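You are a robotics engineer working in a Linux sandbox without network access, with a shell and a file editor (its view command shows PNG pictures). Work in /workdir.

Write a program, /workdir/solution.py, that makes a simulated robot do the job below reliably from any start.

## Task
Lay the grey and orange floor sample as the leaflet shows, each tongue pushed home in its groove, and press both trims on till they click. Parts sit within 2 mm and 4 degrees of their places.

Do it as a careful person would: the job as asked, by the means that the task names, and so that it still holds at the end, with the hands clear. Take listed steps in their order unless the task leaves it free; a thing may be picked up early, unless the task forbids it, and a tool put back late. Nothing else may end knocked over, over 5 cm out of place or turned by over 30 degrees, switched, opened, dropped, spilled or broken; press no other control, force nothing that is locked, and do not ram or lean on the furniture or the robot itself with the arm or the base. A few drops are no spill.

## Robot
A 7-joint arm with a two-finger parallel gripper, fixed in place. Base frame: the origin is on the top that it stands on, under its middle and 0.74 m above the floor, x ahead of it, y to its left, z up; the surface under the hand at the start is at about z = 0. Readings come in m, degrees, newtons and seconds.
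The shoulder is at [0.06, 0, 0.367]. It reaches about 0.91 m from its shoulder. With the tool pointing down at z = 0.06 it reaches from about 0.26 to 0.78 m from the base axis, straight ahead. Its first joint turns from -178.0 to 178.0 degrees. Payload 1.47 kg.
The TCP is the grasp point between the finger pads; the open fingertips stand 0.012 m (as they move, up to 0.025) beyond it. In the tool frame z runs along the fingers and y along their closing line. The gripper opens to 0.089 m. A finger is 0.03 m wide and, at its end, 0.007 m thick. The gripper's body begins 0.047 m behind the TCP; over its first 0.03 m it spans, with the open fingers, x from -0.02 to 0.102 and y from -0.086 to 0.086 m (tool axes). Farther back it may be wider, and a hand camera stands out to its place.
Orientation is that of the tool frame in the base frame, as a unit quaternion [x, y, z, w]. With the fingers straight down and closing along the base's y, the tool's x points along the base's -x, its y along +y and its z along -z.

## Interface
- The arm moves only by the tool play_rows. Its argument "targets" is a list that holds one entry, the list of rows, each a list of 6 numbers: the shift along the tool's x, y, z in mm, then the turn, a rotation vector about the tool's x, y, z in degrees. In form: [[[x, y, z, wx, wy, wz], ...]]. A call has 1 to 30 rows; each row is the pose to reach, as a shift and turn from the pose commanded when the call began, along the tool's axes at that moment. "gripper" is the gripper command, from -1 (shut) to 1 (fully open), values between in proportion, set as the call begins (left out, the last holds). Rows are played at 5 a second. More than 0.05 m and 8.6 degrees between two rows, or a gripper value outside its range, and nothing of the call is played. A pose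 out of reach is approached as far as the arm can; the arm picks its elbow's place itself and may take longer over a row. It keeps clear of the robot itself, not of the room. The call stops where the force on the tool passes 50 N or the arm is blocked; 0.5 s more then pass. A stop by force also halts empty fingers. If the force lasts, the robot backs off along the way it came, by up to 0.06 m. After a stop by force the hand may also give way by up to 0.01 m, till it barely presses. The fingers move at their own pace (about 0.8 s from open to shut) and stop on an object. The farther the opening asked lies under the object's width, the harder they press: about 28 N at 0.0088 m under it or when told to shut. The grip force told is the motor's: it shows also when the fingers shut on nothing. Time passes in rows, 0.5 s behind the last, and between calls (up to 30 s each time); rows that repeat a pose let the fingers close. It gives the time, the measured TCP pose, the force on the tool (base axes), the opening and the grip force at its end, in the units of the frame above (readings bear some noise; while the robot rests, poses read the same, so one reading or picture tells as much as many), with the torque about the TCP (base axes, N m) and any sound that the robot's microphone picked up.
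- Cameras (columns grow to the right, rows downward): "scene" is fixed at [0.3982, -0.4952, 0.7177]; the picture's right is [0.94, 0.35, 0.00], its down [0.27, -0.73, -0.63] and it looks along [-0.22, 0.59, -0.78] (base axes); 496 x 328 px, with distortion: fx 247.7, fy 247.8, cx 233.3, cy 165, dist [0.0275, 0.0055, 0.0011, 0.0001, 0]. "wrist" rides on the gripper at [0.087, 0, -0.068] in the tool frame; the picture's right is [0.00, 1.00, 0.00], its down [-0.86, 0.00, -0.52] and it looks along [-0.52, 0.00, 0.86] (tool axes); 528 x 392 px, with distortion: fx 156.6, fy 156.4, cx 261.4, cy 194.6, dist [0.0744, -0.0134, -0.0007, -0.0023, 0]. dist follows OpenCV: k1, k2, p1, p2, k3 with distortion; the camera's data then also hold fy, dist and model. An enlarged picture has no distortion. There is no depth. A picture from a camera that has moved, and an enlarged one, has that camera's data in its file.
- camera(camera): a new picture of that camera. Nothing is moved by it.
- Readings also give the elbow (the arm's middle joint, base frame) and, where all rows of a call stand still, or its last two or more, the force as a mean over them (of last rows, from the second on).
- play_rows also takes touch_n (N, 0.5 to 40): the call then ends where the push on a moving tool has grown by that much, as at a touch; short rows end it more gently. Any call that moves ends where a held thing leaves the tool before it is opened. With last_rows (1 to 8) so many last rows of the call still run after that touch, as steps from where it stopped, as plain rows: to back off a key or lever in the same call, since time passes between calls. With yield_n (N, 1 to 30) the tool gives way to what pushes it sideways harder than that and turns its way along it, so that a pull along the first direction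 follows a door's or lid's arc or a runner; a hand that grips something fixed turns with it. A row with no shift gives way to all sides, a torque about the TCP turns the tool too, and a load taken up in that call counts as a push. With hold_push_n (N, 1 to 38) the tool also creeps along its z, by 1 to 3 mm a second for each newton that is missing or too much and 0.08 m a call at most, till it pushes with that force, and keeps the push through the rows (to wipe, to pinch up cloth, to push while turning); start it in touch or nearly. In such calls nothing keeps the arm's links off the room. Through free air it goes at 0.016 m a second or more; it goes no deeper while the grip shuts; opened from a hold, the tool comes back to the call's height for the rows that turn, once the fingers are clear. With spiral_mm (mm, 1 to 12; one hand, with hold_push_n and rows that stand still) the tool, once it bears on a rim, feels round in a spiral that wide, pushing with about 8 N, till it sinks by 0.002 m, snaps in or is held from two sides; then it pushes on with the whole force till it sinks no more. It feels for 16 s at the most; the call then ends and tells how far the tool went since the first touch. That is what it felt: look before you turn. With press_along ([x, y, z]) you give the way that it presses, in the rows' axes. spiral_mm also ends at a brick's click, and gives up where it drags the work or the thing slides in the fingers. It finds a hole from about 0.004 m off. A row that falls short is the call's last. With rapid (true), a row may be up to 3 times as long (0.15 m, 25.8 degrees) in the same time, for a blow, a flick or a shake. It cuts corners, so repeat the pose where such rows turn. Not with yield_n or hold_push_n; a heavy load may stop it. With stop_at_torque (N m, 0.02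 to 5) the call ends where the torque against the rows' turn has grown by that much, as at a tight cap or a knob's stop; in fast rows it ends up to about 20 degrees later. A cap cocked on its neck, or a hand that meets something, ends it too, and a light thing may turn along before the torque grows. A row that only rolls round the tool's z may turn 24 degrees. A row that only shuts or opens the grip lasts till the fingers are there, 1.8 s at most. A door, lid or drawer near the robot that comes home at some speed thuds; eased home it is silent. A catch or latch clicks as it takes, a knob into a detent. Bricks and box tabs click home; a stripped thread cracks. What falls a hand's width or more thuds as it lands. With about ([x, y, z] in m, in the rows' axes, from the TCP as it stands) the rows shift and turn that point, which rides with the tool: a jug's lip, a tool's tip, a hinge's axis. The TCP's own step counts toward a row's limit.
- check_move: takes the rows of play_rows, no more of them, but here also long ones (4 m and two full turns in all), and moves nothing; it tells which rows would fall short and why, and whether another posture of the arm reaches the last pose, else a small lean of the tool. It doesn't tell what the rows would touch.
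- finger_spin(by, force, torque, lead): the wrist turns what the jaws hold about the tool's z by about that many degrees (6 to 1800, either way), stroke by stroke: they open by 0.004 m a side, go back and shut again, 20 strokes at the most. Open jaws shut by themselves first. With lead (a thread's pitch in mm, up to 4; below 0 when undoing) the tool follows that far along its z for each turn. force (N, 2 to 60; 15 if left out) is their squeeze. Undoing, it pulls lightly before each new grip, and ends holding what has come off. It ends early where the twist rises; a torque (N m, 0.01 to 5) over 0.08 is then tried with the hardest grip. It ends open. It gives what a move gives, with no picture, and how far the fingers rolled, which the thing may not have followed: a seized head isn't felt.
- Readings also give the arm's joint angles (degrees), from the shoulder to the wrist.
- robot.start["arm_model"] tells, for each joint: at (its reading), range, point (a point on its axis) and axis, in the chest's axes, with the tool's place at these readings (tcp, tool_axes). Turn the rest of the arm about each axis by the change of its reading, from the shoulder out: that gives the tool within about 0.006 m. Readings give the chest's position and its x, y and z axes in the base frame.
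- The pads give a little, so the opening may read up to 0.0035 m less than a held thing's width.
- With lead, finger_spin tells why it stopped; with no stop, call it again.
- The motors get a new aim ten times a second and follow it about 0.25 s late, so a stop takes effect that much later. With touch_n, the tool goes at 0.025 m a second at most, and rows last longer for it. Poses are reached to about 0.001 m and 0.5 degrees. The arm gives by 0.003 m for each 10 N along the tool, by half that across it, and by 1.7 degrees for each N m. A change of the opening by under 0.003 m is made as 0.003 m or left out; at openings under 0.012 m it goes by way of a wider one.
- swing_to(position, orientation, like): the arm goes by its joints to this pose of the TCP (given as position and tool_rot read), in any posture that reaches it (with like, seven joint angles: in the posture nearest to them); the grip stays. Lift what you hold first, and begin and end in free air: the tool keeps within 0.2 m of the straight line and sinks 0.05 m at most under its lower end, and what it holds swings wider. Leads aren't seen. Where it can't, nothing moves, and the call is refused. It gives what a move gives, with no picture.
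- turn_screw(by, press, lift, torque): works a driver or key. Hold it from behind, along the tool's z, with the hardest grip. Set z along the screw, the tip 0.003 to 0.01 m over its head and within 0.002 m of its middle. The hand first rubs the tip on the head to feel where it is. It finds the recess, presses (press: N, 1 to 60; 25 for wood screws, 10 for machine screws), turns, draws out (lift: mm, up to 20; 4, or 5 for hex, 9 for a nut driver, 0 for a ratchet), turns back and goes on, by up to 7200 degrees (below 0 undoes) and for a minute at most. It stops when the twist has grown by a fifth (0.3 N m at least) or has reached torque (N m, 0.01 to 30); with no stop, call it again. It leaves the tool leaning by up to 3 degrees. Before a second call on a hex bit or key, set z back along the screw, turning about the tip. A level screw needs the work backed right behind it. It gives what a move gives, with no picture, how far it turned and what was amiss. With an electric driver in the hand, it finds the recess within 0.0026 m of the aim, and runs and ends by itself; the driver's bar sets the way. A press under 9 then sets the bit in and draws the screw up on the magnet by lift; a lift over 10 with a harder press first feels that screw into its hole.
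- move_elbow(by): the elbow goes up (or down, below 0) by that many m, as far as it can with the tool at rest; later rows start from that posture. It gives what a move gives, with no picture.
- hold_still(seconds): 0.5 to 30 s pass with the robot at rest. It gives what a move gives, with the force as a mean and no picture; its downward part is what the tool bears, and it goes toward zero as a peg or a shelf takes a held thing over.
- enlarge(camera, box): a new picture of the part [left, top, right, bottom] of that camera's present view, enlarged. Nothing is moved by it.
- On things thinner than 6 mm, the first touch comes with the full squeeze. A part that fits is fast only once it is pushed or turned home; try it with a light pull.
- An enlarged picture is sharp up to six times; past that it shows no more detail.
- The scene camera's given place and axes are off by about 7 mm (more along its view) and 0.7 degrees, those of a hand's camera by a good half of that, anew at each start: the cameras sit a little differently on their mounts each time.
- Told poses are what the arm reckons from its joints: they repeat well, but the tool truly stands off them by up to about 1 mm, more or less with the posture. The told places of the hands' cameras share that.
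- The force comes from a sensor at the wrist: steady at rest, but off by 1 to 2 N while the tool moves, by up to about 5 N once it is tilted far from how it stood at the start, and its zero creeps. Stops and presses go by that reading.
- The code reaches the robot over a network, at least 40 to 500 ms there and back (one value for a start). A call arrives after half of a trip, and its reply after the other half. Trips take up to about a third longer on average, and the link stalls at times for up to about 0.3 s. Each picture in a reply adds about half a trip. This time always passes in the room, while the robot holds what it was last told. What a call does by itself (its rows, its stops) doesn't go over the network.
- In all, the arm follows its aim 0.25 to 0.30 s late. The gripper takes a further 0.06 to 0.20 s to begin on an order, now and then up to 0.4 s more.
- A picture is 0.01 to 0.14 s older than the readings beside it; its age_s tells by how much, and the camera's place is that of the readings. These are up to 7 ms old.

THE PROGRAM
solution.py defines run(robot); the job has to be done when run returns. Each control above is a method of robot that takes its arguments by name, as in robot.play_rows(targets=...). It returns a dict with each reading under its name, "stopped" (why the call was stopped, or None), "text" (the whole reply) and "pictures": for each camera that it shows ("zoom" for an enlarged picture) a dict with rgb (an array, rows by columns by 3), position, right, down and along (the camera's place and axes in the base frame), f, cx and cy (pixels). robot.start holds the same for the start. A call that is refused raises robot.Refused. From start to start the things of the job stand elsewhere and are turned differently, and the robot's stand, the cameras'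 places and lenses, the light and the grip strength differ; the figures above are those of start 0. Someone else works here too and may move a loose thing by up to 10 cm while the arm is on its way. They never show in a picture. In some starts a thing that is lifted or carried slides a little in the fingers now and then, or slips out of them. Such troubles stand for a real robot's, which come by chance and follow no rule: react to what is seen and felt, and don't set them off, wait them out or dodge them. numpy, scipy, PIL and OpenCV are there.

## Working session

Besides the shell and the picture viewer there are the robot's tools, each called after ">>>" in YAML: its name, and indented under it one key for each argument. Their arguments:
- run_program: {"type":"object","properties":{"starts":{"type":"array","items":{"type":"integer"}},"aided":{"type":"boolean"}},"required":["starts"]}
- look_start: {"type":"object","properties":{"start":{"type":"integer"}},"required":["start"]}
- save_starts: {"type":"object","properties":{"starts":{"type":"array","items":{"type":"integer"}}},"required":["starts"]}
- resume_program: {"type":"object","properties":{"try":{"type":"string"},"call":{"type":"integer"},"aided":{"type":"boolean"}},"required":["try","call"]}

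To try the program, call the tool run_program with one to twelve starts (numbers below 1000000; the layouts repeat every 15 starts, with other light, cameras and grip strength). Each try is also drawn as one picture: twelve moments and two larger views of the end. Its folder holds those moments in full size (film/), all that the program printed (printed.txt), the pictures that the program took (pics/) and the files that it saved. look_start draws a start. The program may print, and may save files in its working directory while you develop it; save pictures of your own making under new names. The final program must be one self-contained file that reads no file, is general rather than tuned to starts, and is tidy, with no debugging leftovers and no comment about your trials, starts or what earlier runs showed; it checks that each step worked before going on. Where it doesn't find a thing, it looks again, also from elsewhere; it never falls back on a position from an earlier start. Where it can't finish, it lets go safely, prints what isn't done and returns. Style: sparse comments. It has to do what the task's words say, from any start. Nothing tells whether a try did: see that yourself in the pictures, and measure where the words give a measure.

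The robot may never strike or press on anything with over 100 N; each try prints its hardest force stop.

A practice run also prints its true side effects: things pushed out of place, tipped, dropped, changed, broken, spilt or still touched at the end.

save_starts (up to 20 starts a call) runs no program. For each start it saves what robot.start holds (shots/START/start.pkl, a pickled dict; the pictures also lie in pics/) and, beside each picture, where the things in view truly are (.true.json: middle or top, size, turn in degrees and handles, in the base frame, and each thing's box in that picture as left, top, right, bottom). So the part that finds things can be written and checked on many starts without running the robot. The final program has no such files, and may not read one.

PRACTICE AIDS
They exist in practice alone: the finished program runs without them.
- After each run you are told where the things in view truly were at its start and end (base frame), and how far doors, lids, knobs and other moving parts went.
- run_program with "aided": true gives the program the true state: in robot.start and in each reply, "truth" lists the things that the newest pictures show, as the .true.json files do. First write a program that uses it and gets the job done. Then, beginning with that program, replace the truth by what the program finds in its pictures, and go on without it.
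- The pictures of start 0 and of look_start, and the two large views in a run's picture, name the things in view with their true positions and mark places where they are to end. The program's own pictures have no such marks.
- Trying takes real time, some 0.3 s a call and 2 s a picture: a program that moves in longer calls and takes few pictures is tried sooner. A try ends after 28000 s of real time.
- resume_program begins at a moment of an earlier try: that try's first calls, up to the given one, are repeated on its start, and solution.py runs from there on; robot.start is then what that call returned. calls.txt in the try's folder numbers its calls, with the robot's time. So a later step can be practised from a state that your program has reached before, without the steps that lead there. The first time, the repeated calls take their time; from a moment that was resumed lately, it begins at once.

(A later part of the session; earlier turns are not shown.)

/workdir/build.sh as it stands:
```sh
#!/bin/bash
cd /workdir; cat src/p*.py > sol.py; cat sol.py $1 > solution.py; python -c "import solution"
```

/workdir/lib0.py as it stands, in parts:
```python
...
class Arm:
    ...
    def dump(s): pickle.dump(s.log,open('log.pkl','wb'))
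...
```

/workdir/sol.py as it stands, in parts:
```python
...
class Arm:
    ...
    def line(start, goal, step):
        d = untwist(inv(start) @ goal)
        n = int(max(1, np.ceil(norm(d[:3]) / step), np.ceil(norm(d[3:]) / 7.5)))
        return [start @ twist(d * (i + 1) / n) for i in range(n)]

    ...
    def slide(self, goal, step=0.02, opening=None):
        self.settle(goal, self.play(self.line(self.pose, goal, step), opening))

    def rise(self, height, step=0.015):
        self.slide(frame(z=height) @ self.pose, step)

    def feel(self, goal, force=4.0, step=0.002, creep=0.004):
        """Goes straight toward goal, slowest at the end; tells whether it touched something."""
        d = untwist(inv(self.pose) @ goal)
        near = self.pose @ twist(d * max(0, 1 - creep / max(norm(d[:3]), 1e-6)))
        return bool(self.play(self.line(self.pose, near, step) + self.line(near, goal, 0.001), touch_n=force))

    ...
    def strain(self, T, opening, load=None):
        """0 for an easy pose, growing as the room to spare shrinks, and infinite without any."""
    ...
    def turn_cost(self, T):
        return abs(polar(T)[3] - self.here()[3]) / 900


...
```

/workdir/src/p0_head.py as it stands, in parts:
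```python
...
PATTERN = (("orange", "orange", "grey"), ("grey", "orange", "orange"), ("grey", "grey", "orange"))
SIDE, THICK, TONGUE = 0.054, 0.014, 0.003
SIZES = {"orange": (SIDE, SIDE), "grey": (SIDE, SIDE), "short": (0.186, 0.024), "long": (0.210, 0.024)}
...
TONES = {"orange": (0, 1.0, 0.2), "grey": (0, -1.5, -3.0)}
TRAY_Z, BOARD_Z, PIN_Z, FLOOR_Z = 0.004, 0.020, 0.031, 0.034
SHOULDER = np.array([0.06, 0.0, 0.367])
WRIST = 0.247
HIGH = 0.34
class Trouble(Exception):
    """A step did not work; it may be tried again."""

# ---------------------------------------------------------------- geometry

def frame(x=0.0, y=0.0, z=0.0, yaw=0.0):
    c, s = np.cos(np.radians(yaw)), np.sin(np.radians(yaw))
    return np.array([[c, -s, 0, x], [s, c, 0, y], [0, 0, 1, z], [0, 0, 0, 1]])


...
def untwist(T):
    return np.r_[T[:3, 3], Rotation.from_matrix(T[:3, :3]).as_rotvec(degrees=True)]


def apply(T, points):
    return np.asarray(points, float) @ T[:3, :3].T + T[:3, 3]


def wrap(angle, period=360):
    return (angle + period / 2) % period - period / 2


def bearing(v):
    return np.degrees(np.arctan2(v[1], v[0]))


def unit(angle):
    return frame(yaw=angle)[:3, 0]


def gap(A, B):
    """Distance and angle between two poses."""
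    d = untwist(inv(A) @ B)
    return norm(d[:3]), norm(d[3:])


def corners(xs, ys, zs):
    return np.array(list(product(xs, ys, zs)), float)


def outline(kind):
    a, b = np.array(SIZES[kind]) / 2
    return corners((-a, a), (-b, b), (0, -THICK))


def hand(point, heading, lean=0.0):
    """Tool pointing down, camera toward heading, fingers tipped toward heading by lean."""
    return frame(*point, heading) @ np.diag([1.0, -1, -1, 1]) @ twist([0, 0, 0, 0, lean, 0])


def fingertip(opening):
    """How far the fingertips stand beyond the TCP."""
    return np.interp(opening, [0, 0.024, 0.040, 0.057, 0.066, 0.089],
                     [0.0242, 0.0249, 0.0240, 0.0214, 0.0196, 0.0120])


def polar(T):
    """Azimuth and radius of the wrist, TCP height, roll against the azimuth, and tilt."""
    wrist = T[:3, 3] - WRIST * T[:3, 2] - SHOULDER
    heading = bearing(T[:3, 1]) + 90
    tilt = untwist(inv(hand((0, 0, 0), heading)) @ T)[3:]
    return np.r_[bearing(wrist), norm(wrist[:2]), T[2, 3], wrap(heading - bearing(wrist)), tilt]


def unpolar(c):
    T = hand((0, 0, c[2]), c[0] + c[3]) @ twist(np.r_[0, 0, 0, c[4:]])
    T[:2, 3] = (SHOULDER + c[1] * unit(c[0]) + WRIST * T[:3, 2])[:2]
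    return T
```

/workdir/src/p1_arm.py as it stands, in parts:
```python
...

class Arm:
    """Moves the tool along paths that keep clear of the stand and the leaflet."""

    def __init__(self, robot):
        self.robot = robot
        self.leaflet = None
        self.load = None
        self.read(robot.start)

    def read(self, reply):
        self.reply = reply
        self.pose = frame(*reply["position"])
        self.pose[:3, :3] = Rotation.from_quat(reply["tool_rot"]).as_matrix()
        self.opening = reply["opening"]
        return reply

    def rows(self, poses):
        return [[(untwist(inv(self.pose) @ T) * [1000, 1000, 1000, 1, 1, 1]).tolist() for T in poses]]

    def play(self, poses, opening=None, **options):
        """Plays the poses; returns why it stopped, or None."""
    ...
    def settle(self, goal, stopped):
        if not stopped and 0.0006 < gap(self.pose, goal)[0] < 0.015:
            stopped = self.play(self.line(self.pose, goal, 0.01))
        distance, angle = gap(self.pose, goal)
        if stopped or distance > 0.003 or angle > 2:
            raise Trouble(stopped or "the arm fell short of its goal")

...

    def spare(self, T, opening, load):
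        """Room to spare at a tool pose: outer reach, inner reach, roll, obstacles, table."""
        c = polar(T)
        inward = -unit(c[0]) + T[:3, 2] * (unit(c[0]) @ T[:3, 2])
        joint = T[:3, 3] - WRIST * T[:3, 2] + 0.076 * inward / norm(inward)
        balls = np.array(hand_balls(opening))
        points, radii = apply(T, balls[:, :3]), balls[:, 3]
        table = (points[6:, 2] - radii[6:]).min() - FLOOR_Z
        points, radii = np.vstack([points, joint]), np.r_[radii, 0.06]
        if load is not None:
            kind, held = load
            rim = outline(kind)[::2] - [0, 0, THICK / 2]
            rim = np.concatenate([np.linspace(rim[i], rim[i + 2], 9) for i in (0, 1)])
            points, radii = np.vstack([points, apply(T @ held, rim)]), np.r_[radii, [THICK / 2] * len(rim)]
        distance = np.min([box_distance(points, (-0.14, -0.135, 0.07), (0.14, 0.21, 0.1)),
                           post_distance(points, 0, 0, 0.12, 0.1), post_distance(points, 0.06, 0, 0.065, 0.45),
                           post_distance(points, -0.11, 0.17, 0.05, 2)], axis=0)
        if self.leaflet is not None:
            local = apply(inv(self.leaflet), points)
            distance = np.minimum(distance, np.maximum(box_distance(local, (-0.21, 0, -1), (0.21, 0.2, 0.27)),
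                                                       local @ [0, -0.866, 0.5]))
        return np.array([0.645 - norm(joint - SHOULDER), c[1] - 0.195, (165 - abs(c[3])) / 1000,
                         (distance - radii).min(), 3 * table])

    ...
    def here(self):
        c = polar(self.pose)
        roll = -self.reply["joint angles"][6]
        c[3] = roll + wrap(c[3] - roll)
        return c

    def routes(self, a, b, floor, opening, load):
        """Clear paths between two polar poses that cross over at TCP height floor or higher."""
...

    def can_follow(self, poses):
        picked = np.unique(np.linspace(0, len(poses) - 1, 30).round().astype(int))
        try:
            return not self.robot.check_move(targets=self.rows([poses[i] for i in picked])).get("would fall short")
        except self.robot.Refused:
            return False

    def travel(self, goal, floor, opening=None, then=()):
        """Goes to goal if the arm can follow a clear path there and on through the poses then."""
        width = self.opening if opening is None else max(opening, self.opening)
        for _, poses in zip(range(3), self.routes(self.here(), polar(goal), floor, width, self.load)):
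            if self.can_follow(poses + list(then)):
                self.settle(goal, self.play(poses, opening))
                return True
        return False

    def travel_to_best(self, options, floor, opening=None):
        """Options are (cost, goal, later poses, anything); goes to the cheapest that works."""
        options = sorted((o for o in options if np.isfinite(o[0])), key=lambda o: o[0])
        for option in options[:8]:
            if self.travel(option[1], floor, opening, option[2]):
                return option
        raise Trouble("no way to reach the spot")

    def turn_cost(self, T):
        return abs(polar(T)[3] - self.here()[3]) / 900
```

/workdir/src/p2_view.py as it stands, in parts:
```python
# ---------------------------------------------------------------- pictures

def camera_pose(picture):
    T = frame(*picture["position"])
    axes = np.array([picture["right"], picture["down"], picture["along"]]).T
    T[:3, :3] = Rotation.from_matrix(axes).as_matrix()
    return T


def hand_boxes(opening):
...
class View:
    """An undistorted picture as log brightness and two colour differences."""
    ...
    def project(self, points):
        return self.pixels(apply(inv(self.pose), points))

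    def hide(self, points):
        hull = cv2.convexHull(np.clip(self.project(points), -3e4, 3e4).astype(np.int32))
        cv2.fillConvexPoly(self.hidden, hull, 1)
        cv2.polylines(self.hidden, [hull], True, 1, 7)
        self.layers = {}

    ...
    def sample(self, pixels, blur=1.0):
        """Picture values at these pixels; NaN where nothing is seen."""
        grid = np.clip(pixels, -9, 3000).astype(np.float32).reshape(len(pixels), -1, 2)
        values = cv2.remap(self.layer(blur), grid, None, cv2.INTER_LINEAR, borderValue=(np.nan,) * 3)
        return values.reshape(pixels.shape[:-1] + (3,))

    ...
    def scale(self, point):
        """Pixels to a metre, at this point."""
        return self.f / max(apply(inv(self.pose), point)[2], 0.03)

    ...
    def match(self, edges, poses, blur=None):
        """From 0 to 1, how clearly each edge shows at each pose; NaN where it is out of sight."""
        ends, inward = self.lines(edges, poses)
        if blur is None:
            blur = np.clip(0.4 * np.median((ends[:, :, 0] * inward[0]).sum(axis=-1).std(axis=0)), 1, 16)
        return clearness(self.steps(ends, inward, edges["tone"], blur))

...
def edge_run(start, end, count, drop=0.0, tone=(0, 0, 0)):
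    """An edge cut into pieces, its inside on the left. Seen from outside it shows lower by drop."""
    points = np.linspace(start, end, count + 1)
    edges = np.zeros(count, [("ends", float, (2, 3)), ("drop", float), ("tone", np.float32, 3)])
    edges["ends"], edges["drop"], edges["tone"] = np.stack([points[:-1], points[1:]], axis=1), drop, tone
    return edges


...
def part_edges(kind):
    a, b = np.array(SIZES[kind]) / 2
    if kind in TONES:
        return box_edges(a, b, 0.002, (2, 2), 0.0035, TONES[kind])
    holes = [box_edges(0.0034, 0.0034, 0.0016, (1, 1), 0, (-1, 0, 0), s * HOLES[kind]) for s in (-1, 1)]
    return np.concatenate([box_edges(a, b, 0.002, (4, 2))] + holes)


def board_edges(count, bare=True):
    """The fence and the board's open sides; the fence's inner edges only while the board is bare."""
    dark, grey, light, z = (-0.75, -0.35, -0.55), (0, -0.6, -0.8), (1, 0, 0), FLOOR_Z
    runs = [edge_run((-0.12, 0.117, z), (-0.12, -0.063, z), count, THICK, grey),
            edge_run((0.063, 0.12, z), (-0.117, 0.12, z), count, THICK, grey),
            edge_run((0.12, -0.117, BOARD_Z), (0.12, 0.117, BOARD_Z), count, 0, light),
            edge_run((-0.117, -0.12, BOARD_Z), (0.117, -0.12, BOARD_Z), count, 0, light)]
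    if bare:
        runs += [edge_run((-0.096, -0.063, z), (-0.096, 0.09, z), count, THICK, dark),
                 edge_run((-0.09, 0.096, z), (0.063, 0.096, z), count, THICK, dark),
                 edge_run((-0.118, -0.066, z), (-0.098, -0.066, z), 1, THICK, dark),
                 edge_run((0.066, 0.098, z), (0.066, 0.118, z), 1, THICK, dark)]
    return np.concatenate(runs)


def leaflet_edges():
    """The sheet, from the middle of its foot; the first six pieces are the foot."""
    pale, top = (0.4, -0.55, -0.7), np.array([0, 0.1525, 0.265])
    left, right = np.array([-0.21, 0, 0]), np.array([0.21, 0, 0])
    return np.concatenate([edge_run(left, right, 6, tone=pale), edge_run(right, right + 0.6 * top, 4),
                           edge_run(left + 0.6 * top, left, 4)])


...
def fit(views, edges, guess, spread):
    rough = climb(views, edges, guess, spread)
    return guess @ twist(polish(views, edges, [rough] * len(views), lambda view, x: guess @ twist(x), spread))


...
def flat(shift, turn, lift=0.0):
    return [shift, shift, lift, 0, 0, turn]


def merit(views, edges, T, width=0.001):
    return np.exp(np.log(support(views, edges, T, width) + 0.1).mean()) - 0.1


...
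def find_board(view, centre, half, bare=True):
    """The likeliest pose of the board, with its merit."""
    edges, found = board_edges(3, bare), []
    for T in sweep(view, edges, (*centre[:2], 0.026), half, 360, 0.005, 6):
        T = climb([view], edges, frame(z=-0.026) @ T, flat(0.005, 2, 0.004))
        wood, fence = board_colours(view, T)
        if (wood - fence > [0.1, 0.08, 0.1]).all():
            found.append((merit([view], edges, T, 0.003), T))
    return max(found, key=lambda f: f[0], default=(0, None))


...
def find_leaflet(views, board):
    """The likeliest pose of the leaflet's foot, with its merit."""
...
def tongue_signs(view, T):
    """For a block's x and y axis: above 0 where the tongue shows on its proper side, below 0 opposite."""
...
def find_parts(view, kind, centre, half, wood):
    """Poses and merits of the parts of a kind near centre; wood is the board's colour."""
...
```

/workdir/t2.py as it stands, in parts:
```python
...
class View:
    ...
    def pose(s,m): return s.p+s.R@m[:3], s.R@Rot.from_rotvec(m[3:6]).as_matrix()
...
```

```bash
cd /workdir/src && python - <<'E'
p='p1_arm.py'; s=open(p).read()
a=s.index('    def can_follow(')
s=s[:a]+'''    def can_follow(self, poses):
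        try:
            return not self.robot.check_move(targets=self.rows(poses)).get("would fall short")
        except self.robot.Refused:
            return False

    def travel(self, goal, floor, opening=None, then=()):
        """Goes to goal if the arm can follow a clear path there and on through the poses then."""
        width = self.opening if opening is None else max(opening, self.opening)
        for _, poses in zip(range(3), self.routes(self.here(), polar(goal), floor, width, self.load)):
            if self.can_follow(thinned(poses, 30 - len(then)) + list(then)):
                self.settle(goal, self.play(poses, opening))
                return True
        return False

    def travel_to_best(self, options, floor, opening=None):
        """Options are (cost, goal, later poses); goes to the cheapest that works and returns it."""
        for option in cheapest(options, 10):
            if self.travel(option[1], floor, opening, option[2]):
                return option
        raise Trouble("no way to reach the spot")

    def unwind(self):
        """Puts the arm, high up, into its plain elbow-up posture."""
        c = np.r_[self.here()[0], 0.33, HIGH + 0.05, 0, 0, 0]
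        near = np.r_[c[:3], np.clip(self.here()[3], -150, 150), 0, 0]
        if self.travel(unpolar(near), 0.1):
            T = unpolar(c)
            turn = Rotation.from_matrix(T[:3, :3]).as_quat().tolist()
            self.read(self.robot.swing_to(position=T[:3, 3].tolist(), orientation=turn,
                                          like=[float(c[0]), -25, 0, 135, 0, 70, 0]))


'''
s=s.replace('''class Arm:''','''def thinned(poses, count):
    return [poses[i] for i in np.unique(np.linspace(0, len(poses) - 1, count).round().astype(int))]


def cheapest(options, count):
    return sorted((o for o in options if np.isfinite(o[0])), key=lambda o: o[0])[:count]


class Arm:''')
a=s.index('        distance = np.min([box_distance'); b=s.index('        return np.array([0.645')
body=s[a:b]
s=s[:a]+s[b:]
s=s.replace("(distance - radii).min()","(self.distance(points) - radii).min()")
s=s.replace('''    def spare(self''','''    def distance(self, points):
        """From each point to the stand, the arm's base or the leaflet."""
'''+body+'''        return distance

    def spare(self''')
s=s.replace("(165 - abs(c[3])) / 1000","(172 - abs(c[3])) / 1000")
open(p,'w').write(s)
p='p0_head.py'; s=open(p).read()
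s=s.replace('''def polar(T):''','''def stance(point, heading, lean, opening, depth):
    """Tool pose whose fingers reach depth below point, with the part of them below it centred on it."""
    T = hand(point, heading, lean)
    T[:3, 3] += np.clip(0.00042 * lean, -0.01, 0.01) * unit(heading) - fingertip(opening) * T[:3, 2]
    T[2, 3] += 0.015 * abs(np.sin(np.radians(lean))) - depth
    return T


def polar(T):''')
open(p,'w').write(s)
p='p2_view.py'; s=open(p).read()
a=s.index('def hole_marks('); s=s[:a]
a=s.index('def face_colour(') if 'def face_colour(' in s else None
open(p,'w').write(s)
E
grep -n "^def \|^class " p2_view.py | tail -8; tail -5 p2_view.py
```

```text
235:def flat(shift, turn, lift=0.0):
239:def merit(views, edges, T, width=0.001):
243:def board_colours(view, board):
251:def find_board(view, centre, half, bare=True):
262:def calibrate(views, board):
273:def find_leaflet(views, board):
284:def tongue_signs(view, T):
294:def find_parts(view, kind, centre, half, wood):
        if (redness > 0.2 if kind == "orange" else -0.6 < redness < -0.12) and value > (0.33 if kind == "grey" else 0.4):
            found.append((value, T))
    return sorted(found, key=lambda f: -f[0])

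Traceback (most recent call last):
  File "<stdin>", line 69, in <module>
ValueError: substring not found
```

```bash
cd /workdir/src && cat > p3_job.py <<'E'
# ---------------------------------------------------------------- the job

def steps():
    """Each part with its pose on the board, in the leaflet's order."""
    blocks = [(PATTERN[row][col], frame(-0.069 + SIDE * col, 0.069 - SIDE * row, FLOOR_Z))
              for row in range(3) for col in range(3)]
    return blocks + [("short", frame(0.0785, 0.027, FLOOR_Z, 90)), ("long", frame(-0.015, -0.0785, FLOOR_Z))]


def between_pins(place):
    return place[0, 3] > 0.03 and place[1, 3] < -0.03


def landings(kind, place, turn):
    """Where on the board a part may be set down that is gripped with this turn."""
    if kind not in TONES:
        outward = frame(0.0006, 0) if kind == "short" else frame(0, -0.0006)
        return [outward @ place @ frame(yaw=yaw) for yaw in (0, 180)]
    if between_pins(place):
        return [] if turn % 180 else [place @ frame(0.0053, -0.022, 0, -4)]
    return [place @ (frame(0.022, -0.009) if turn % 180 else frame(0.009, -0.022))]


def square(point, half):
    return point + corners((-half, half), (-half, half), [0])


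def lowest(kind, T):
    return apply(T, outline(kind))[:, 2].min()


class Job:
    def __init__(self, robot):
        self.robot, self.arm = robot, Arm(robot)
        self.eye = inv(self.arm.pose) @ camera_pose(robot.start["pictures"]["wrist"])
        self.mount = np.eye(4)
        self.board = self.wood = self.source = None
        self.laid, self.stock, self.leads, self.vacant, self.blocked = [], [], [], [], []

    # ------------------------------------------------------------ looking

    def look(self, points=None, camera="wrist"):
        """A picture enlarged to these points, with the hand and its load masked out."""
        arm, lens = self.arm, self.robot.start["pictures"][camera]
        low, high = np.zeros(2), np.array(lens["rgb"].shape[1::-1])
        if points is not None:
            local = apply(inv(arm.pose @ self.eye @ self.mount), points)
            ray = local[:, :2] / np.maximum(local[:, 2:], 0.3 * norm(local, axis=1, keepdims=True))
            r2 = np.minimum((ray ** 2).sum(axis=1, keepdims=True), 3)
            pixels = lens["f"] * ray * (1 + lens["dist"][0] * r2 + lens["dist"][1] * r2 ** 2) + [lens["cx"], lens["cy"]]
            low, high = np.clip(pixels.min(axis=0), 0, high - 30), np.clip(pixels.max(axis=0), 30, high)
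        reply = self.robot.enlarge(camera=camera, box=[int(v) for v in (*low, *np.ceil(high))])
        view = View(reply["pictures"]["zoom"], self.mount if camera == "wrist" else np.eye(4))
        if camera == "wrist":
            for box in hand_boxes(arm.opening):
                view.hide(apply(arm.pose, box))
        return view

    def look_at(self, kind, T, margin):
        rim = outline(kind)
        return self.look(apply(T, rim + margin * np.sign(rim) * [1, 1, 0]))

    def look_at_board(self):
        view = self.look(square(apply(self.board, (0, 0, BOARD_Z)), 0.16))
        if self.arm.load:
            kind, held = self.arm.load
            view.hide(apply(self.arm.pose @ held, outline(kind) * [1.12, 1.12, 1]))
        return view

    def cost(self, T, opening, load=None):
        """The arm's strain, plus a price on straying from the work area into unseen room."""
        stray = norm((T[:3, 3] - WRIST * T[:3, 2] - self.board[:3, 3])[:2])
        return self.arm.strain(T, opening, load) + 10 * max(0, stray - 0.42)

    def hover(self, point, height, aim=8, side=0.0, roll=None):
        """Brings the wrist camera over point, which then lies aim degrees behind the plumb line."""
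        arm, options = self.arm, []
        wanted, weight = (arm.here()[3], 1 / 900) if roll is None else (roll, 1 / 80)
        for heading, lean, ease in product(range(0, 360, 15), (0, 15, 30), (0, 1, 2)):
            ahead = height * np.tan(np.radians(aim and aim - lean)) - 0.03 * ease
            eye = point + ahead * unit(heading) + side * (1 - ease / 2) * unit(heading + 90)
            T = hand((0, 0, 0), heading, lean)
            T[:3, 3] = eye + [0, 0, height + 0.02 * ease] - (T @ self.eye @ self.mount)[:3, 3]
            price = weight * abs(polar(T)[3] - wanted) + lean / 40 + 0.8 * ease
            options.append((self.cost(T, arm.opening, arm.load) + price, T, ()))
        arm.travel_to_best(options, 0.09)

    def rise_high(self):
        if self.arm.pose[2, 3] < HIGH:
            self.arm.slide(frame(z=HIGH - self.arm.pose[2, 3]) @ self.arm.pose, 0.03)

    def glimpse_board(self):
        """Yields likely poses of the board, seen from one place after another."""
        arm = self.arm
        self.rise_high()
        for azimuth in (None, 0, -50, -100, 50, 100):
            if azimuth is None or arm.travel(unpolar(np.r_[azimuth, 0.3, HIGH + 0.03, 0, 0, 10]), HIGH):
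                seen = [find_board(self.look(camera=camera), (0.4, 0), 0.62) for camera in ("scene", "wrist")]
                for value, T in sorted(seen, key=lambda s: -s[0]):
                    if value > 0.38 and 0.15 < norm((T[:3, 3] - SHOULDER)[:2]) < 0.8:
                        yield T

    def survey(self):
        """Finds the board and the leaflet from high above."""
        arm = self.arm
        for board in self.glimpse_board():
            views, value = [], 0
            azimuth, radius = polar(hand(board[:3, 3], 0))[:2]
            first = 90 if arm.here()[3] > 0 else -90
            for roll, lean in ((first, 0), (0, 0), (-first, 0), (-first / 2, 25), (first / 2, 25)):
                spot = np.r_[azimuth, np.clip(radius - 0.03, 0.25, 0.6), HIGH + lean / 1000, roll, 0, lean]
                if not arm.travel(unpolar(spot), HIGH):
                    continue
                views.append(self.look())
                if self.board is None:
                    view = self.look(square(board[:3, 3], 0.2))
                    value, T = find_board(view, board[:3, 3], 0.12)
                    if value > 0.4:
                        self.board, self.wood = frame(z=-T[2, 3]) @ T, board_colours(view, T)[0]
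                if len(views) >= 3 and self.board is not None:
                    value, arm.leaflet = find_leaflet(views, self.board)
                    if value > 0.36:
                        return
            if self.board is not None and value > 0.25:
                return
            self.board = arm.leaflet = None
        raise Trouble("the board or the leaflet is not to be seen")

    def calibrate(self):
        """Learns how the wrist camera truly sits, from pictures of the board from six places."""
        first = 100 if self.arm.here()[3] > 0 else -100
        for _ in range(2):
            views, self.mount = [], np.eye(4)
            for i, roll in enumerate((first, first, 0, 0, -first, -first)):
                side = 0.1 if i % 4 in (0, 3) else -0.1
                self.hover(apply(self.board, (0, 0, BOARD_Z)), (0.17, 0.23)[i % 2], side=side, roll=roll)
                views.append(self.look_at_board())
            self.mount, self.board = calibrate(views, self.board)
            for view in views:
                view.pose = view.told @ self.mount
            if min(seen_merit(view, board_edges(4), self.board) for view in views) > 0.35:
                return
            self.overview()
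            first = -first
        raise Trouble("the pictures of the board disagree")

    def track_board(self, view):
        """Follows small shifts of the board; tells whether it still is where it was thought to be."""
        edges = board_edges(6, self.laid)
        T = fit([view], edges, self.board, flat(0.0015, 0.5, 0.0004))
        if seen_merit(view, edges, T) < 0.3:
            return False
        self.board = T
        return True

    def overview(self):
        """Looks at the board from above and finds it anew if it has been moved."""
        for height, roll in ((0.25, None), (0.38, None), (0.25, None), (0.4, 80), (0.25, None), (0.4, -80), (0.25, 0)):
            self.hover(apply(self.board, (0, 0, BOARD_Z)), height, roll=roll)
            if height > 0.3:
                value, T = find_board(self.look(square(self.board[:3, 3], 0.3)), self.board[:3, 3], 0.16, self.laid)
                if value > 0.3:
                    self.board = frame(z=-T[2, 3]) @ T
            elif self.track_board(self.look_at_board()):
                return
        raise Trouble("the board is not to be seen")

    def scan(self, spot, kind, roll=None):
        """Notes the loose parts round a spot; the kind sought is looked for on top of things, too."""
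        self.hover(np.r_[spot[:2], TRAY_Z + THICK], 0.38, roll=roll)
        view = self.look(square(np.r_[spot[:2], TRAY_Z], 0.22))
        laid = [self.board @ place for _, place in self.laid]
        kinds = {k for k, _ in steps()[len(self.laid):]}
        heights = [(k, TRAY_Z + THICK) for k in kinds]
        if norm((spot - self.board[:3, 3])[:2]) < 0.25:
            heights += [(kind, FLOOR_Z), (kind, FLOOR_Z + 0.012)]
        found = [(value, k, T) for k, z in heights
                 for value, T in find_parts(view, k, np.r_[spot[:2], z], 0.22, self.wood)]
        fresh = []
        for value, k, T in sorted(found, key=lambda f: -f[0]):
            sight = np.linspace(T[:3, 3] + [0, 0, 0.005], view.pose[:3, 3], 30)
            if self.arm.distance(sight).min() > 0 and all(gap(T, L)[0] > 0.011 for L in laid) and \
                    all(gap(T, other)[0] > 0.03 for _, _, other in fresh):
                fresh.append((value, k, T))
        self.stock = fresh + [old for old in self.stock if all(gap(old[2], T)[0] > 0.03 for _, _, T in fresh)]

    def examine(self, kind, guess):
        """The pose of a part near guess, from close above, or None."""
        block = kind in TONES
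        for roll in (None, -self.arm.here()[3] / 2 + 40):
            self.hover(guess[:3, 3], 0.19 if block else 0.26, 0 if block else 8, roll=roll)
            view = self.look_at(kind, guess, 0.035)
            found = find_parts(view, kind, guess[:3, 3], 0.03, self.wood)
            if not found:
                return None
            T = guess = lie(view, kind, found[0][1])
            if merit([view], part_edges(kind), T) < 0.4:
                continue
            if not block:
                return T
            signs, turn = max((tongue_signs(view, T @ frame(yaw=turn)).min(), turn) for turn in range(0, 360, 90))
            if signs > 0.05:
                return T @ frame(yaw=turn)
        return None

    def find(self, kind):
        """The pose of a loose part of this kind; what lies on the board or is hardest to reach comes first."""
        def order(entry):
            value, _, T = entry
            on_board = abs(apply(inv(self.board), T[:3, 3])[:2]).max() < 0.14
            return value < 0.45, not on_board, -abs(norm((T[:3, 3] - SHOULDER)[:2]) - 0.45)

        row = bearing(self.arm.leaflet[:, 0])
        row += 0 if kind == "orange" else 180
        around = [self.board[:3, 3] + 0.3 * unit(row + a) for a in (0, 180, 60, -60, 120, -120)]
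        spots = [(spot, None) for spot in around + [self.board[:3, 3]]] + [(spot, 70) for spot in around[:2]]
        for _ in range(30):
            known = sorted((entry for entry in self.stock if entry[1] == kind), key=order)
            try:
                if self.leads:
                    self.scan(self.leads.pop(), kind)
                elif known:
                    self.stock = [entry for entry in self.stock if entry is not known[0]]
                    T = self.examine(kind, known[0][2])
                    if T is not None:
                        return T
                    if known[0][0] > 0.45:
                        self.leads.append(known[0][2][:3, 3])
                        self.stock.append((0, kind, known[0][2]))
                elif spots:
                    spot, roll = spots.pop(0)
                    if self.arm.distance(spot[None])[0] > 0.03:
                        self.scan(spot, kind, roll)
                else:
                    break
            except Trouble as trouble:
                print(f"while looking for the {NAMES[kind]}: {trouble}")
        raise GiveUp(f"no {NAMES[kind]} is to be found")

    # ------------------------------------------------------------ handling

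    def plans(self, kind, T, place, view):
        """Ways to grip the part at T and to set it down, with their costs."""
        block = kind in TONES
        width, depth = (SIDE + TONGUE, 0.012) if block else (SIZES[kind][1], 0.006)
        opening, plans = width + 0.011, []
        near = [V for V in self.vacant if 0.3 < norm((V[:3, 3] - SHOULDER)[:2]) < 0.62][:2]
        for turn, lean, shift in product(range(0, 360, 90 if block else 180), (0, 10, -10, 18, -18, 25, -25, 32, 40),
                                         (0,) if block else (0, -0.025, 0.025)):
            middle = np.array([-TONGUE / 2, TONGUE / 2, 0] if block else [shift, 0, 0])
            grip = stance(middle, turn, lean, width, depth)
            load = (kind, inv(grip))
            price = self.cost(T @ grip, opening) + self.cost(frame(z=0.035) @ T @ grip, opening)
            if not np.isfinite(price):
                continue
            price += abs(lean) / 25 + 40 * abs(shift) + self.arm.turn_cost(T @ grip)
            price += 3 * clutter(view, T @ frame(*middle, turn), opening)
            price += 3 * sum(gap(T, B)[0] < 0.02 and abs(B[:3, 1] @ (T @ grip)[:3, 1]) > 0.7 for B in self.blocked)
            goals = [(self.board @ L, L, 0) for L in landings(kind, place, turn)]
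            if block:
                goals += [(V @ frame(yaw=yaw), None, 8) for V in near for yaw in range(0, 360, 90)]
            for goal, landing, extra in goals:
                turning = abs(polar(goal @ grip)[3] - polar(T @ grip)[3]) / 900
                plans.append((price + extra + turning + self.cost(goal @ grip, width, load), grip, goal, landing))
        return cheapest(plans, 12), opening

    def carry_pose(self, kind, T, held):
        """Tool pose that holds the part over T at carrying height."""
        return frame(z=max(CARRY_Z - lowest(kind, T), 0.02)) @ T @ inv(held)

    def pick(self, kind, T, place):
        """Takes the part at T; returns where to set it down: on the board, or else (None) at a handier spot."""
        arm = self.arm
        plans, opening = self.plans(kind, T, place, self.look_at(kind, T, 0.025))
        for _, grip, goal, landing in plans:
            start, end = (self.carry_pose(kind, P, inv(grip)) for P in (T, goal))
            carry = next(arm.routes(polar(start), polar(end), end[2, 3], opening - 0.011, (kind, inv(grip))), None)
            then = carry and [T @ grip, start] + thinned(carry, 12) + [goal @ grip]
            if then and arm.travel(frame(z=0.035) @ T @ grip, 0.09, opening, then):
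                break
        else:
            raise Trouble("no grip is in reach")
        self.leads.append(T[:3, 3])
        view, edges = self.look_at(kind, T, 0.015), part_edges(kind)
        now = fit([view], edges, T, flat(0.0015, 1, 0.0005))
        if seen_merit(view, edges, now) < 0.3 or gap(now, T)[0] > 0.005:
            raise Trouble("the part is no longer where it was")
        T = now
        arm.slide(frame(z=0.016) @ T @ grip, 0.01)
        if arm.feel(T @ grip):
            short = arm.pose[2, 3] - (T @ grip)[2, 3]
            if short > (0.005 if kind in TONES else 0.002):
                self.blocked.append(frame(*(T[:3, 3] - arm.pose[:3, 3])) @ arm.pose)
                raise Trouble("a finger came down on something")
            arm.rise(0.003)
        held = inv(grip) @ inv(T) @ frame(z=(T @ grip)[2, 3] - arm.pose[2, 3]) @ T
        arm.grip(0)
        if not self.holds(kind):
            raise Trouble("the grip missed")
        arm.load, self.source = (kind, held), T
        arm.slide(self.carry_pose(kind, arm.pose @ held, held), 0.008)
        self.leads.pop()
        if kind in TONES and abs(T[2, 3] - TRAY_Z - THICK) < 0.002 and T[2, 2] > 0.999:
            self.vacant = [V for V in self.vacant if gap(V, T)[0] > 0.06] + [T]
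        return goal, landing

    def holds(self, kind):
        return -0.004 < self.arm.opening - SIZES[kind][1] < (0.006 if kind in TONES else 0.002)

    def check_load(self):
        """Measures how the part sits in the fingers now."""
        arm = self.arm
        kind, held = arm.load
        if not self.holds(kind):
            raise Trouble("the part has left the fingers")
        T = arm.pose @ held
        square_on = frame(yaw=round((bearing(arm.pose[:, 1]) + 90 - bearing(T[:, 0])) / 90) * 90)
        T = fit_held(self.look_held(kind, T), kind, T @ square_on)
        if T is not None:
            arm.load = (kind, inv(arm.pose) @ T @ inv(square_on))

    def look_held(self, kind, T):
        return self.look_at(kind, T, 0.012)

    def bring(self, goal):
        arm = self.arm
        above = self.carry_pose(arm.load[0], goal, arm.load[1])
        if not arm.travel(above, above[2, 3]):
            raise Trouble("no way to carry the part there")

    def lower(self, goal, rest):
        """Lowers the load toward goal until it touches or its underside is at height rest; returns that height."""
        arm = self.arm
        kind, held = arm.load
        bottom = lowest(kind, goal)
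        arm.slide(frame(z=FLOOR_Z + 0.004 - bottom) @ goal @ inv(held), 0.006)
        arm.feel(frame(z=rest - bottom) @ goal @ inv(held), creep=0.007)
        if not self.holds(kind):
            raise Trouble("the part has left the fingers")
        return lowest(kind, arm.pose @ held)

    def release(self):
        arm = self.arm
        T = arm.pose @ arm.load[1]
        arm.grip(arm.opening + 0.0075)
        arm.load = None
        arm.rise(0.024, 0.008)
        return T

    def set_down(self, kind, landing):
        """Carries the part to its landing on the board and lets go; returns its pose on the board."""
        block = kind in TONES
        for nudge in (0, 0.001, -0.001, 0.002, -0.002):
            self.bring(self.board @ landing)
            self.check_load()
            if not self.track_board(self.look_at_board()):
                self.overview()
                self.bring(self.board @ landing)
                self.check_load()
            goal = self.board @ frame(nudge) @ landing
            if self.lower(goal, BOARD_Z - 0.003 if block else PIN_Z - 0.0035) < (BOARD_Z + 0.003 if block else PIN_Z - 0.002):
                return inv(self.board) @ self.release()
            self.arm.rise(0.012, 0.006)
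        raise Trouble("the part does not go down on the board")

    def touch_pose(self, point, heading, depth, stroke):
        """Brings the shut fingers over a point of the board; returns their pose down at it."""
        arm, options = self.arm, []
        for turn, lean in product((0, 180), (0, 10, -10, 20, -20)):
            T = self.board @ stance(point, heading + turn, lean, 0, depth)
            end = frame(*(self.board[:3, :3] @ stroke)) @ T
            above = frame(z=depth + 0.007) @ T
            options.append((self.cost(T, 0) + self.cost(end, 0) + abs(lean) / 15 + arm.turn_cost(T), above, (T, end)))
        return arm.travel_to_best(options, FLOOR_Z + 0.007 + fingertip(0), 0)[2]

    def push_home(self, place, T):
        """Pushes the block at T on the board into the corner, side by side."""
        arm = self.arm
        offset = np.r_[(T - place)[:2, 3], 0]
        first = int(-offset[1] > offset[0])
        slack = 0.004 + SIDE / 2 * abs(T[1, 0])
        for axis in (first, 1 - first, first):
            outward = unit(-90 * axis)
            away = max(offset @ outward, 0) + slack
            offset[axis] = 0
            point = place[:3, 3] + offset + (SIDE / 2 + FINGER + away) * outward
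            if between_pins(place) and axis == 0:
                point[1] += 0.013
            start, end = self.touch_pose(point, 90 - 90 * axis, 0.0065, -(away + 0.0025) * outward)
            if arm.feel(start, creep=0.001):
                raise Trouble("the fingers came down on something")
            arm.feel(end, 3.5, 0.003, 0.005)
            back = frame(*(self.board[:3, :3] @ outward * 0.004)) @ arm.pose
            arm.play([back, back, frame(z=0.007) @ back, frame(z=0.0145) @ back])
            slack = 0.005

    def press_home(self, place):
        """Presses a trim down on its pins; tells whether it clicked."""
        arm = self.arm
        for along, force in ((0, 30), (0.05, 36), (-0.05, 36), (0, 40)):
            start, _ = self.touch_pose(apply(place, (along, 0, 0)), bearing(place[:, 0]), 0, np.zeros(3))
            arm.feel(frame(z=-0.003) @ start, creep=0.007)
            arm.play(arm.line(arm.pose, frame(z=-0.016) @ arm.pose, 0.001), touch_n=force)
            clicked = bool(arm.reply.get("heard"))
            arm.play(arm.line(arm.pose, frame(z=0.024) @ arm.pose, 0.006))
            if clicked:
                return True
        return False

    def inspect(self, kind, place):
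        """From the overview: the pose on the board of the part at or near place, or None."""
        view = self.look_at(kind, self.board @ place, 0.012)
        edges = laid_edges(kind)
        T = fit([view], edges, self.board @ place, flat(0.0015, 1))
        return inv(self.board) @ T if seen_merit(view, edges, T) > 0.3 else None

    def fetch(self, kind, place):
        """Gets a part onto the board beside its place; returns its pose there."""
        for _ in range(3):
            T = self.find(kind)
            local = inv(self.board) @ T
            if pushable(kind, place, local):
                return local
            goal, landing = self.pick(kind, T, place)
            if landing is not None:
                return self.set_down(kind, landing)
            self.bring(goal)
            self.check_load()
            self.lower(goal, lowest(kind, goal) - 0.003)
            self.stock.append((1, kind, self.release()))
        raise Trouble("no grip suits the place")

    def lay(self, kind, place):
        T = self.fetch(kind, place)
        self.leads.append(apply(self.board, T[:3, 3]))
        for _ in range(3):
            if kind in TONES:
                self.push_home(place, T)
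            self.overview()
            T = self.inspect(kind, place)
            if T is None or not pushable(kind, place, T):
                break
            if seated(kind, place, T) and (kind in TONES or self.press_home(place)):
                self.leads.pop()
                return
        raise Trouble("the part is not home")

    def recover(self):
        """Puts back what the hand still holds, or notes where it was lost, and lifts the hand."""
        arm = self.arm
        if arm.load and self.holds(arm.load[0]):
            kind = arm.load[0]
            try:
                self.bring(self.source)
            except Trouble as trouble:
                print(f"setting the {NAMES[kind]} down where it is: {trouble}")
            arm.feel(frame(z=-lowest(kind, arm.pose @ arm.load[1]) - 0.003) @ arm.pose)
            self.leads.append(self.release()[:3, 3])
        elif arm.load:
            self.leads.append((arm.pose @ arm.load[1])[:3, 3])
            arm.load = None
        elif arm.opening > 0.005 and arm.pose[2, 3] < 0.06:
            arm.grip(arm.opening + 0.006)
        if arm.pose[2, 3] < 0.08:
            arm.play(arm.line(arm.pose, frame(z=0.08 - arm.pose[2, 3]) @ arm.pose, 0.01))

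    def attempt(self, what, action, tries):
        for count in range(1, tries + 1):
            try:
                return action()
            except (Trouble, self.robot.Refused) as trouble:
                print(f"{what}: {trouble}")
            try:
                self.recover()
                if count % 3 == 0:
                    self.arm.unwind()
            except (Trouble, self.robot.Refused) as trouble:
                print(f"while recovering: {trouble}")
        raise GiveUp(f"{what} failed {tries} times")

    def work(self):
        self.attempt("finding the board", self.survey, 2)
        self.attempt("measuring the board", self.calibrate, 3)
        for kind, place in steps():
            self.attempt(f"laying the {NAMES[kind]}", lambda: self.lay(kind, place), 9)
            self.laid.append((kind, place))
        self.attempt("the last look", self.overview, 2)


def run(robot):
    job = Job(robot)
    try:
        job.work()
        print("The floor sample is laid and both trims have clicked on.")
    except GiveUp as reason:
        left = ", ".join(NAMES[kind] for kind, _ in steps()[len(job.laid):])
        print(f"Stopped: {reason}. Not done: {left or 'the last check'}.")
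E
python - <<'E'
p='p2_view.py'; s=open(p).read()
a=s.index('def board_edges('); b=s.index('def leaflet_edges(')
s=s[:a]+'''def laid_edges(kind):
    """The edges of a part in its place that stand free of its neighbours."""
    edges = part_edges(kind)
    return edges[:4] if kind in TONES else edges


def board_edges(count, laid=()):
    """The fence and the board's open sides, less what the parts laid so far cover."""
    dark, grey, light, z = (-0.75, -0.35, -0.55), (0, -0.6, -0.8), (1, 0, 0), FLOOR_Z
    edges = np.concatenate([edge_run((-0.12, 0.117, z), (-0.12, -0.063, z), count, THICK, grey),
                            edge_run((0.063, 0.12, z), (-0.117, 0.12, z), count, THICK, grey),
                            edge_run((0.12, -0.117, BOARD_Z), (0.12, 0.117, BOARD_Z), count, 0, light),
                            edge_run((-0.117, -0.12, BOARD_Z), (0.117, -0.12, BOARD_Z), count, 0, light),
                            edge_run((-0.096, -0.063, z), (-0.096, 0.09, z), count, THICK, dark),
                            edge_run((-0.09, 0.096, z), (0.063, 0.096, z), count, THICK, dark),
                            edge_run((-0.118, -0.066, z), (-0.098, -0.066, z), 1, THICK, dark),
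                            edge_run((0.066, 0.098, z), (0.066, 0.118, z), 1, THICK, dark)])
    for kind, place in laid:
        near = abs(apply(inv(place), edges["ends"])[..., :2]) < np.array(SIZES[kind]) / 2 + 0.005
        edges = edges[~near.all(axis=2).any(axis=1)]
    return edges


'''+s[b:]
s=s.replace("def find_board(view, centre, half, bare=True):","def find_board(view, centre, half, laid=()):").replace("board_edges(3, bare)","board_edges(3, laid)")
s=s.replace('''def board_colours(''','''def seen_merit(view, edges, T):
    """Like merit, but over the edges in sight only."""
    seen = view.match(edges, T[None], max(1, 0.0007 * view.scale(T[:3, 3])))[0]
    seen = seen[np.isfinite(seen)]
    return np.exp(np.log(seen + 0.1).mean()) - 0.1 if len(seen) >= 3 else 0.0


def board_colours(''')
s+='''def lie(view, kind, T):
    """Refines a part's pose in full; one that lies all but level is taken to be so."""
    edges = part_edges(kind)
    level = fit([view], edges, T, flat(0.001, 1, 0.004))
    tilted = fit([view], edges, level, [0.002, 0.002, 0.004, 8, 8 if kind in TONES else 3, 1.5])
    if tilted[2, 2] < np.cos(np.radians(3 if kind in TONES else 2)) and \\
            merit([view], edges, tilted) > merit([view], edges, level) + 0.02:
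        return tilted
    rests = np.array([0, TRAY_Z, BOARD_Z, FLOOR_Z]) + THICK
    rest = rests[(abs(rests - level[2, 3]) - [0, 0.001, 0, 0]).argmin()]
    if abs(rest - level[2, 3]) > 0.003:
        return level
    return fit([view], edges, frame(z=rest - level[2, 3]) @ level, flat(0.001, 0.5))


def clutter(view, T, opening):
    """The strongest edges where the two fingers would come down beside a part."""
    spots = [corners(np.linspace(-0.017, 0.017, 12), s * (opening / 2 + np.linspace(0, 0.009, 6)), [-0.006])
             for s in (-1, 1)]
    patch = view.sample(view.project(apply(T, np.reshape(spots, (2, 12, 6, 3)))), 0.0006 * view.scale(T[:3, 3]))
    rises = [np.nan_to_num(norm(np.diff(patch, axis=axis), axis=-1)).reshape(2, -1) for axis in (1, 2)]
    return np.percentile(np.hstack(rises), 95, axis=1).max()


def fit_held(view, kind, T):
    """The pose of a part in the fingers, its x axis toward the camera; None if it is not clear."""
    edges = part_edges(kind)
    view.hidden[:] = 0
    T = fit([view], edges, T, [0.003, 0.0007, 0.002, 0.5, 3, 0.5])
    return T if seen_merit(view, edges, T) > 0.25 else None


def pushable(kind, place, T):
    """Whether a part lies so on the board that pushing or pressing takes it home."""
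    x, y, z = (T - place)[:3, 3]
    turn = abs(wrap(bearing(T[:, 0]) - bearing(place[:, 0]), 360 if kind in TONES else 180))
    if kind not in TONES:
        return np.hypot(x, y) < 0.002 and abs(z) < 0.004 and turn < 1.5
    return -0.003 < x < 0.025 and -0.025 < y < 0.003 and abs(z) < 0.003 and turn < 8


def seated(kind, place, T):
    x, y = (T - place)[:2, 3]
    return kind not in TONES or (x < 0.001 and y > -0.001 and abs(T[1, 0]) < 0.025)


'''
open(p,'w').write(s)
p='p0_head.py'; s=open(p).read()
s=s.replace('''TRAY_Z, BOARD_Z, PIN_Z, FLOOR_Z = 0.004, 0.020, 0.031, 0.034''','''NAMES = {"orange": "orange block", "grey": "grey block", "short": "short trim", "long": "long trim"}
TRAY_Z, BOARD_Z, PIN_Z, FLOOR_Z, CARRY_Z = 0.004, 0.020, 0.031, 0.034, 0.048''').replace("WRIST = 0.247","WRIST, FINGER = 0.247, 0.007")
s=s.replace('''# ---------------------------------------------------------------- geometry''','''class GiveUp(Exception):
    """The job cannot be finished."""


# ---------------------------------------------------------------- geometry''')
open(p,'w').write(s)
E
cat > ../dev.py <<'E'


# ======== development wrapper
import pickle, inspect as _i, time as _t
np.set_printoptions(precision=2,suppress=True,linewidth=200)
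LOG=[]; TXT=[]
def say(*a): TXT.append(' '.join(str(x) for x in a))
_print=print
def print(*a): _print(*a); say('!!',*a)
def mm(A,B): return untwist(inv(A)@B)*[1000,1000,1000,1,1,1]
def run(robot, _run=run):
    J={}
    en=robot.enlarge
    oi=Job.__init__
    def init(s,r): oi(s,r); J['j']=s
    Job.__init__=init
    ol=Job.look
    def look(s,points=None,camera='wrist'):
        pics={}
        class R:
            start=robot.start
            def enlarge(_,**k): r=en(**k); pics['r']=r; return r
        s.robot=R()
        try: v=ol(s,points,camera)
        finally: s.robot=robot
        tag=[f.function for f in _i.stack()[1:5] if not f.function.startswith(('look','<','w_'))][0]
        if _i.stack()[1].function=='look_at_board': tag+='.board'
        LOG.append(dict(tag=tag,pic=pics['r']['pictures']['zoom'],tool=s.arm.pose,opening=s.arm.opening,cam=camera,pts=points,mount=s.mount,board=s.board,load=s.arm.load,laid=list(s.laid),truth=pics['r'].get('truth'),wood=s.wood,leaflet=s.arm.leaflet))
        return v
    Job.look=look
    def hook(cls,name,fn):
        o=getattr(cls,name)
        def w_(s,*a,**k):
            pre=dict(board=getattr(s,'board',None),load=getattr(getattr(s,'arm',s),'load',None))
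            r=o(s,*a,**k); fn(s,a,r,pre); return r
        setattr(cls,name,w_)
    n=lambda:'#%d'%(len(LOG)-1)
    hook(Job,'survey',lambda s,a,r,p:say('survey',n(),s.board[:2,3]*1000,round(bearing(s.board[:,0]),1),'leaflet',apply(s.arm.leaflet,(0,.0965,0))[:2]*1000,round(bearing(s.arm.leaflet[:,0]),1)))
    hook(Job,'calibrate',lambda s,a,r,p:say('calib',n(),mm(np.eye(4),s.mount),s.board[:2,3]*1000,round(bearing(s.board[:,0]),2)))
    hook(Job,'track_board',lambda s,a,r,p:say('  board',n(),r,mm(p['board'],s.board)[[0,1,2,5]],round(seen_merit(a[0],board_edges(6,s.laid),s.board),2)))
    hook(Job,'scan',lambda s,a,r,p:say('  scan',n(),[(k[0]+'%.2f'%v) for v,k,T in s.stock]))
    hook(Job,'examine',lambda s,a,r,p:say(len(s.laid),'examine',n(),a[0],None if r is None else (r[:3,3]*1000,round(bearing(r[:,0])),round(np.degrees(np.arccos(min(1,r[2,2]))),1))))
    hook(Job,'pick',lambda s,a,r,p:say('  pick',n(),polar(s.arm.pose),'op',round(s.arm.opening*1000,1),'shift',mm(a[1],s.source)[[0,1,2,5]],np.round(s.arm.reply['joint angles']),'' if r[1] is not None else 'STAGING'))
    hook(Job,'check_load',lambda s,a,r,p:say('  held',n(),mm(inv(p['load'][1]),inv(s.arm.load[1])),'op',round(s.arm.opening*1000,1)))
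    hook(Job,'lower',lambda s,a,r,p:say('  lower',round(r*1000,1),bool(s.arm.reply['stopped']),np.array(s.arm.reply['wrist_force']),polar(s.arm.pose)[[1,3,5]]))
    hook(Job,'inspect',lambda s,a,r,p:say('  inspect',n(),None if r is None else mm(a[1],r)[[0,1,2,5]]))
    def felt(s,a,r,p):
        c=_i.stack()[2].function
        if c=='push_home' and len(a)>1 or c=='press_home' or (r and c!='lower'): say('    feel',c,r,round(gap(s.pose,a[0])[0]*1000,1),'z',round(s.pose[2,3]*1000,1),np.array(s.reply['wrist_force']))
    hook(Arm,'feel',felt)
    def played(s,a,r,p):
        if s.reply.get('heard') or _i.stack()[2].function=='press_home' and r: say('    heard',s.reply.get('heard'),'z',round(s.pose[2,3]*1000,1),np.array(s.reply['wrist_force']))
    hook(Arm,'play',played)
    hook(Arm,'can_follow',lambda s,a,r,p:r or say('    nofollow',_i.stack()[3].function,polar(a[0][-1])))
    t=_t.process_time()
    try: _run(robot)
    finally:
        _print('cpu',round(_t.process_time()-t)); pickle.dump(LOG,open('log.pkl','wb')); open('log.txt','w').write('\n'.join(TXT)+'\n')
E
cd ..; ./build.sh dev.py
```

```text
(no output)
```

>>> run_program:
  starts: [5]
  aided: true

```text
start 5: the program crashed; ended at 5 s after 3 calls; force stops 0; side effects: none; picture: runs/013_start5/film.png
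truly, at the start (base frame, m): sample board middle [0.387, -0.3, 0.017], turned 179.0 degrees; orange floor block middle [0.152, -0.189, 0.011], turned 180.0 degrees; orange floor block middle [0.042, -0.253, 0.011], turned 7.0 degrees; grey floor block middle [0.732, -0.189, 0.011], turned 180.0 degrees; grey floor block middle [0.632, -0.189, 0.011], turned 180.0 degrees; orange floor block middle [0.148, -0.282, 0.011], turned 90.0 degrees; orange floor block middle [0.027, -0.338, 0.011], turned 115.0 degrees; grey floor block middle [0.749, -0.281, 0.011], turned -144.0 degrees; grey floor block middle [0.632, -0.282, 0.011], turned 180.0 degrees; orange floor block middle [0.148, -0.375, 0.011], turned 90.0 degrees; long edge trim middle [0.68, -0.35, 0.011], turned 180.0 degrees; short edge trim middle [0.68, -0.402, 0.011], turned -90.0 degrees; trim tray middle [0.68, -0.28, 0.006], turned 180.0 degrees
truly, at the end (base frame, m): sample board middle [0.387, -0.3, 0.017], turned 179.0 degrees; orange floor block middle [0.152, -0.189, 0.011], turned 180.0 degrees; orange floor block middle [0.042, -0.253, 0.011], turned 7.0 degrees; grey floor block middle [0.732, -0.189, 0.011], turned 180.0 degrees; grey floor block middle [0.632, -0.189, 0.011], turned 180.0 degrees; orange floor block middle [0.148, -0.282, 0.011], turned 90.0 degrees; orange floor block middle [0.027, -0.338, 0.011], turned 115.0 degrees; grey floor block middle [0.749, -0.281, 0.011], turned -144.0 degrees; grey floor block middle [0.632, -0.282, 0.011], turned 180.0 degrees; orange floor block middle [0.148, -0.375, 0.011], turned 90.0 degrees; long edge trim middle [0.68, -0.35, 0.011], turned 180.0 degrees; short edge trim middle [0.68, -0.402, 0.011], turned -90.0 degrees
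cpu 6
Traceback (most recent call last):
  File "solution.py", line 1221, in run
    try: _run(robot)
         ~~~~^^^^^^^
  File "solution.py", line 1161, in run
    job.work()
    ~~~~~~~~^^
  File "solution.py", line 1150, in work
    self.attempt("finding the board", self.survey, 2)
    ~~~~~~~~~~~~^^^^^^^^^^^^^^^^^^^^^^^^^^^^^^^^^^^^^
  File "solution.py", line 1138, in attempt
    return action()
  File "solution.py", line 1200, in w_
    r=o(s,*a,**k); fn(s,a,r,pre); return r
  File "solution.py", line 780, in survey
    if not arm.travel(unpolar(spot), HIGH):
                      ~~~~~~~^^^^^^
  File "solution.py", line 112, in unpolar
    T = hand((0, 0, c[2]), c[0] + c[3]) @ twist(np.r_[0, 0, 0, c[4:]])
                                          ~~~~~^^^^^^^^^^^^^^^^^^^^^^^
  File "solution.py", line 44, in twist
    T[..., :3, :3] = Rotation.from_rotvec(v[..., 3:], degrees=True).as_matrix()
                     ~~~~~~~~~~~~~~~~~~~~^^^^^^^^^^^^^^^^^^^^^^^^^^
  File "scipy/spatial/transform/_rotation.pyx", line 1280, in scipy.spatial.transform._rotation.Rotation.from_rotvec
ValueError: Expected `rot_vec` to have shape (3,) or (N, 3), got (2,)
```

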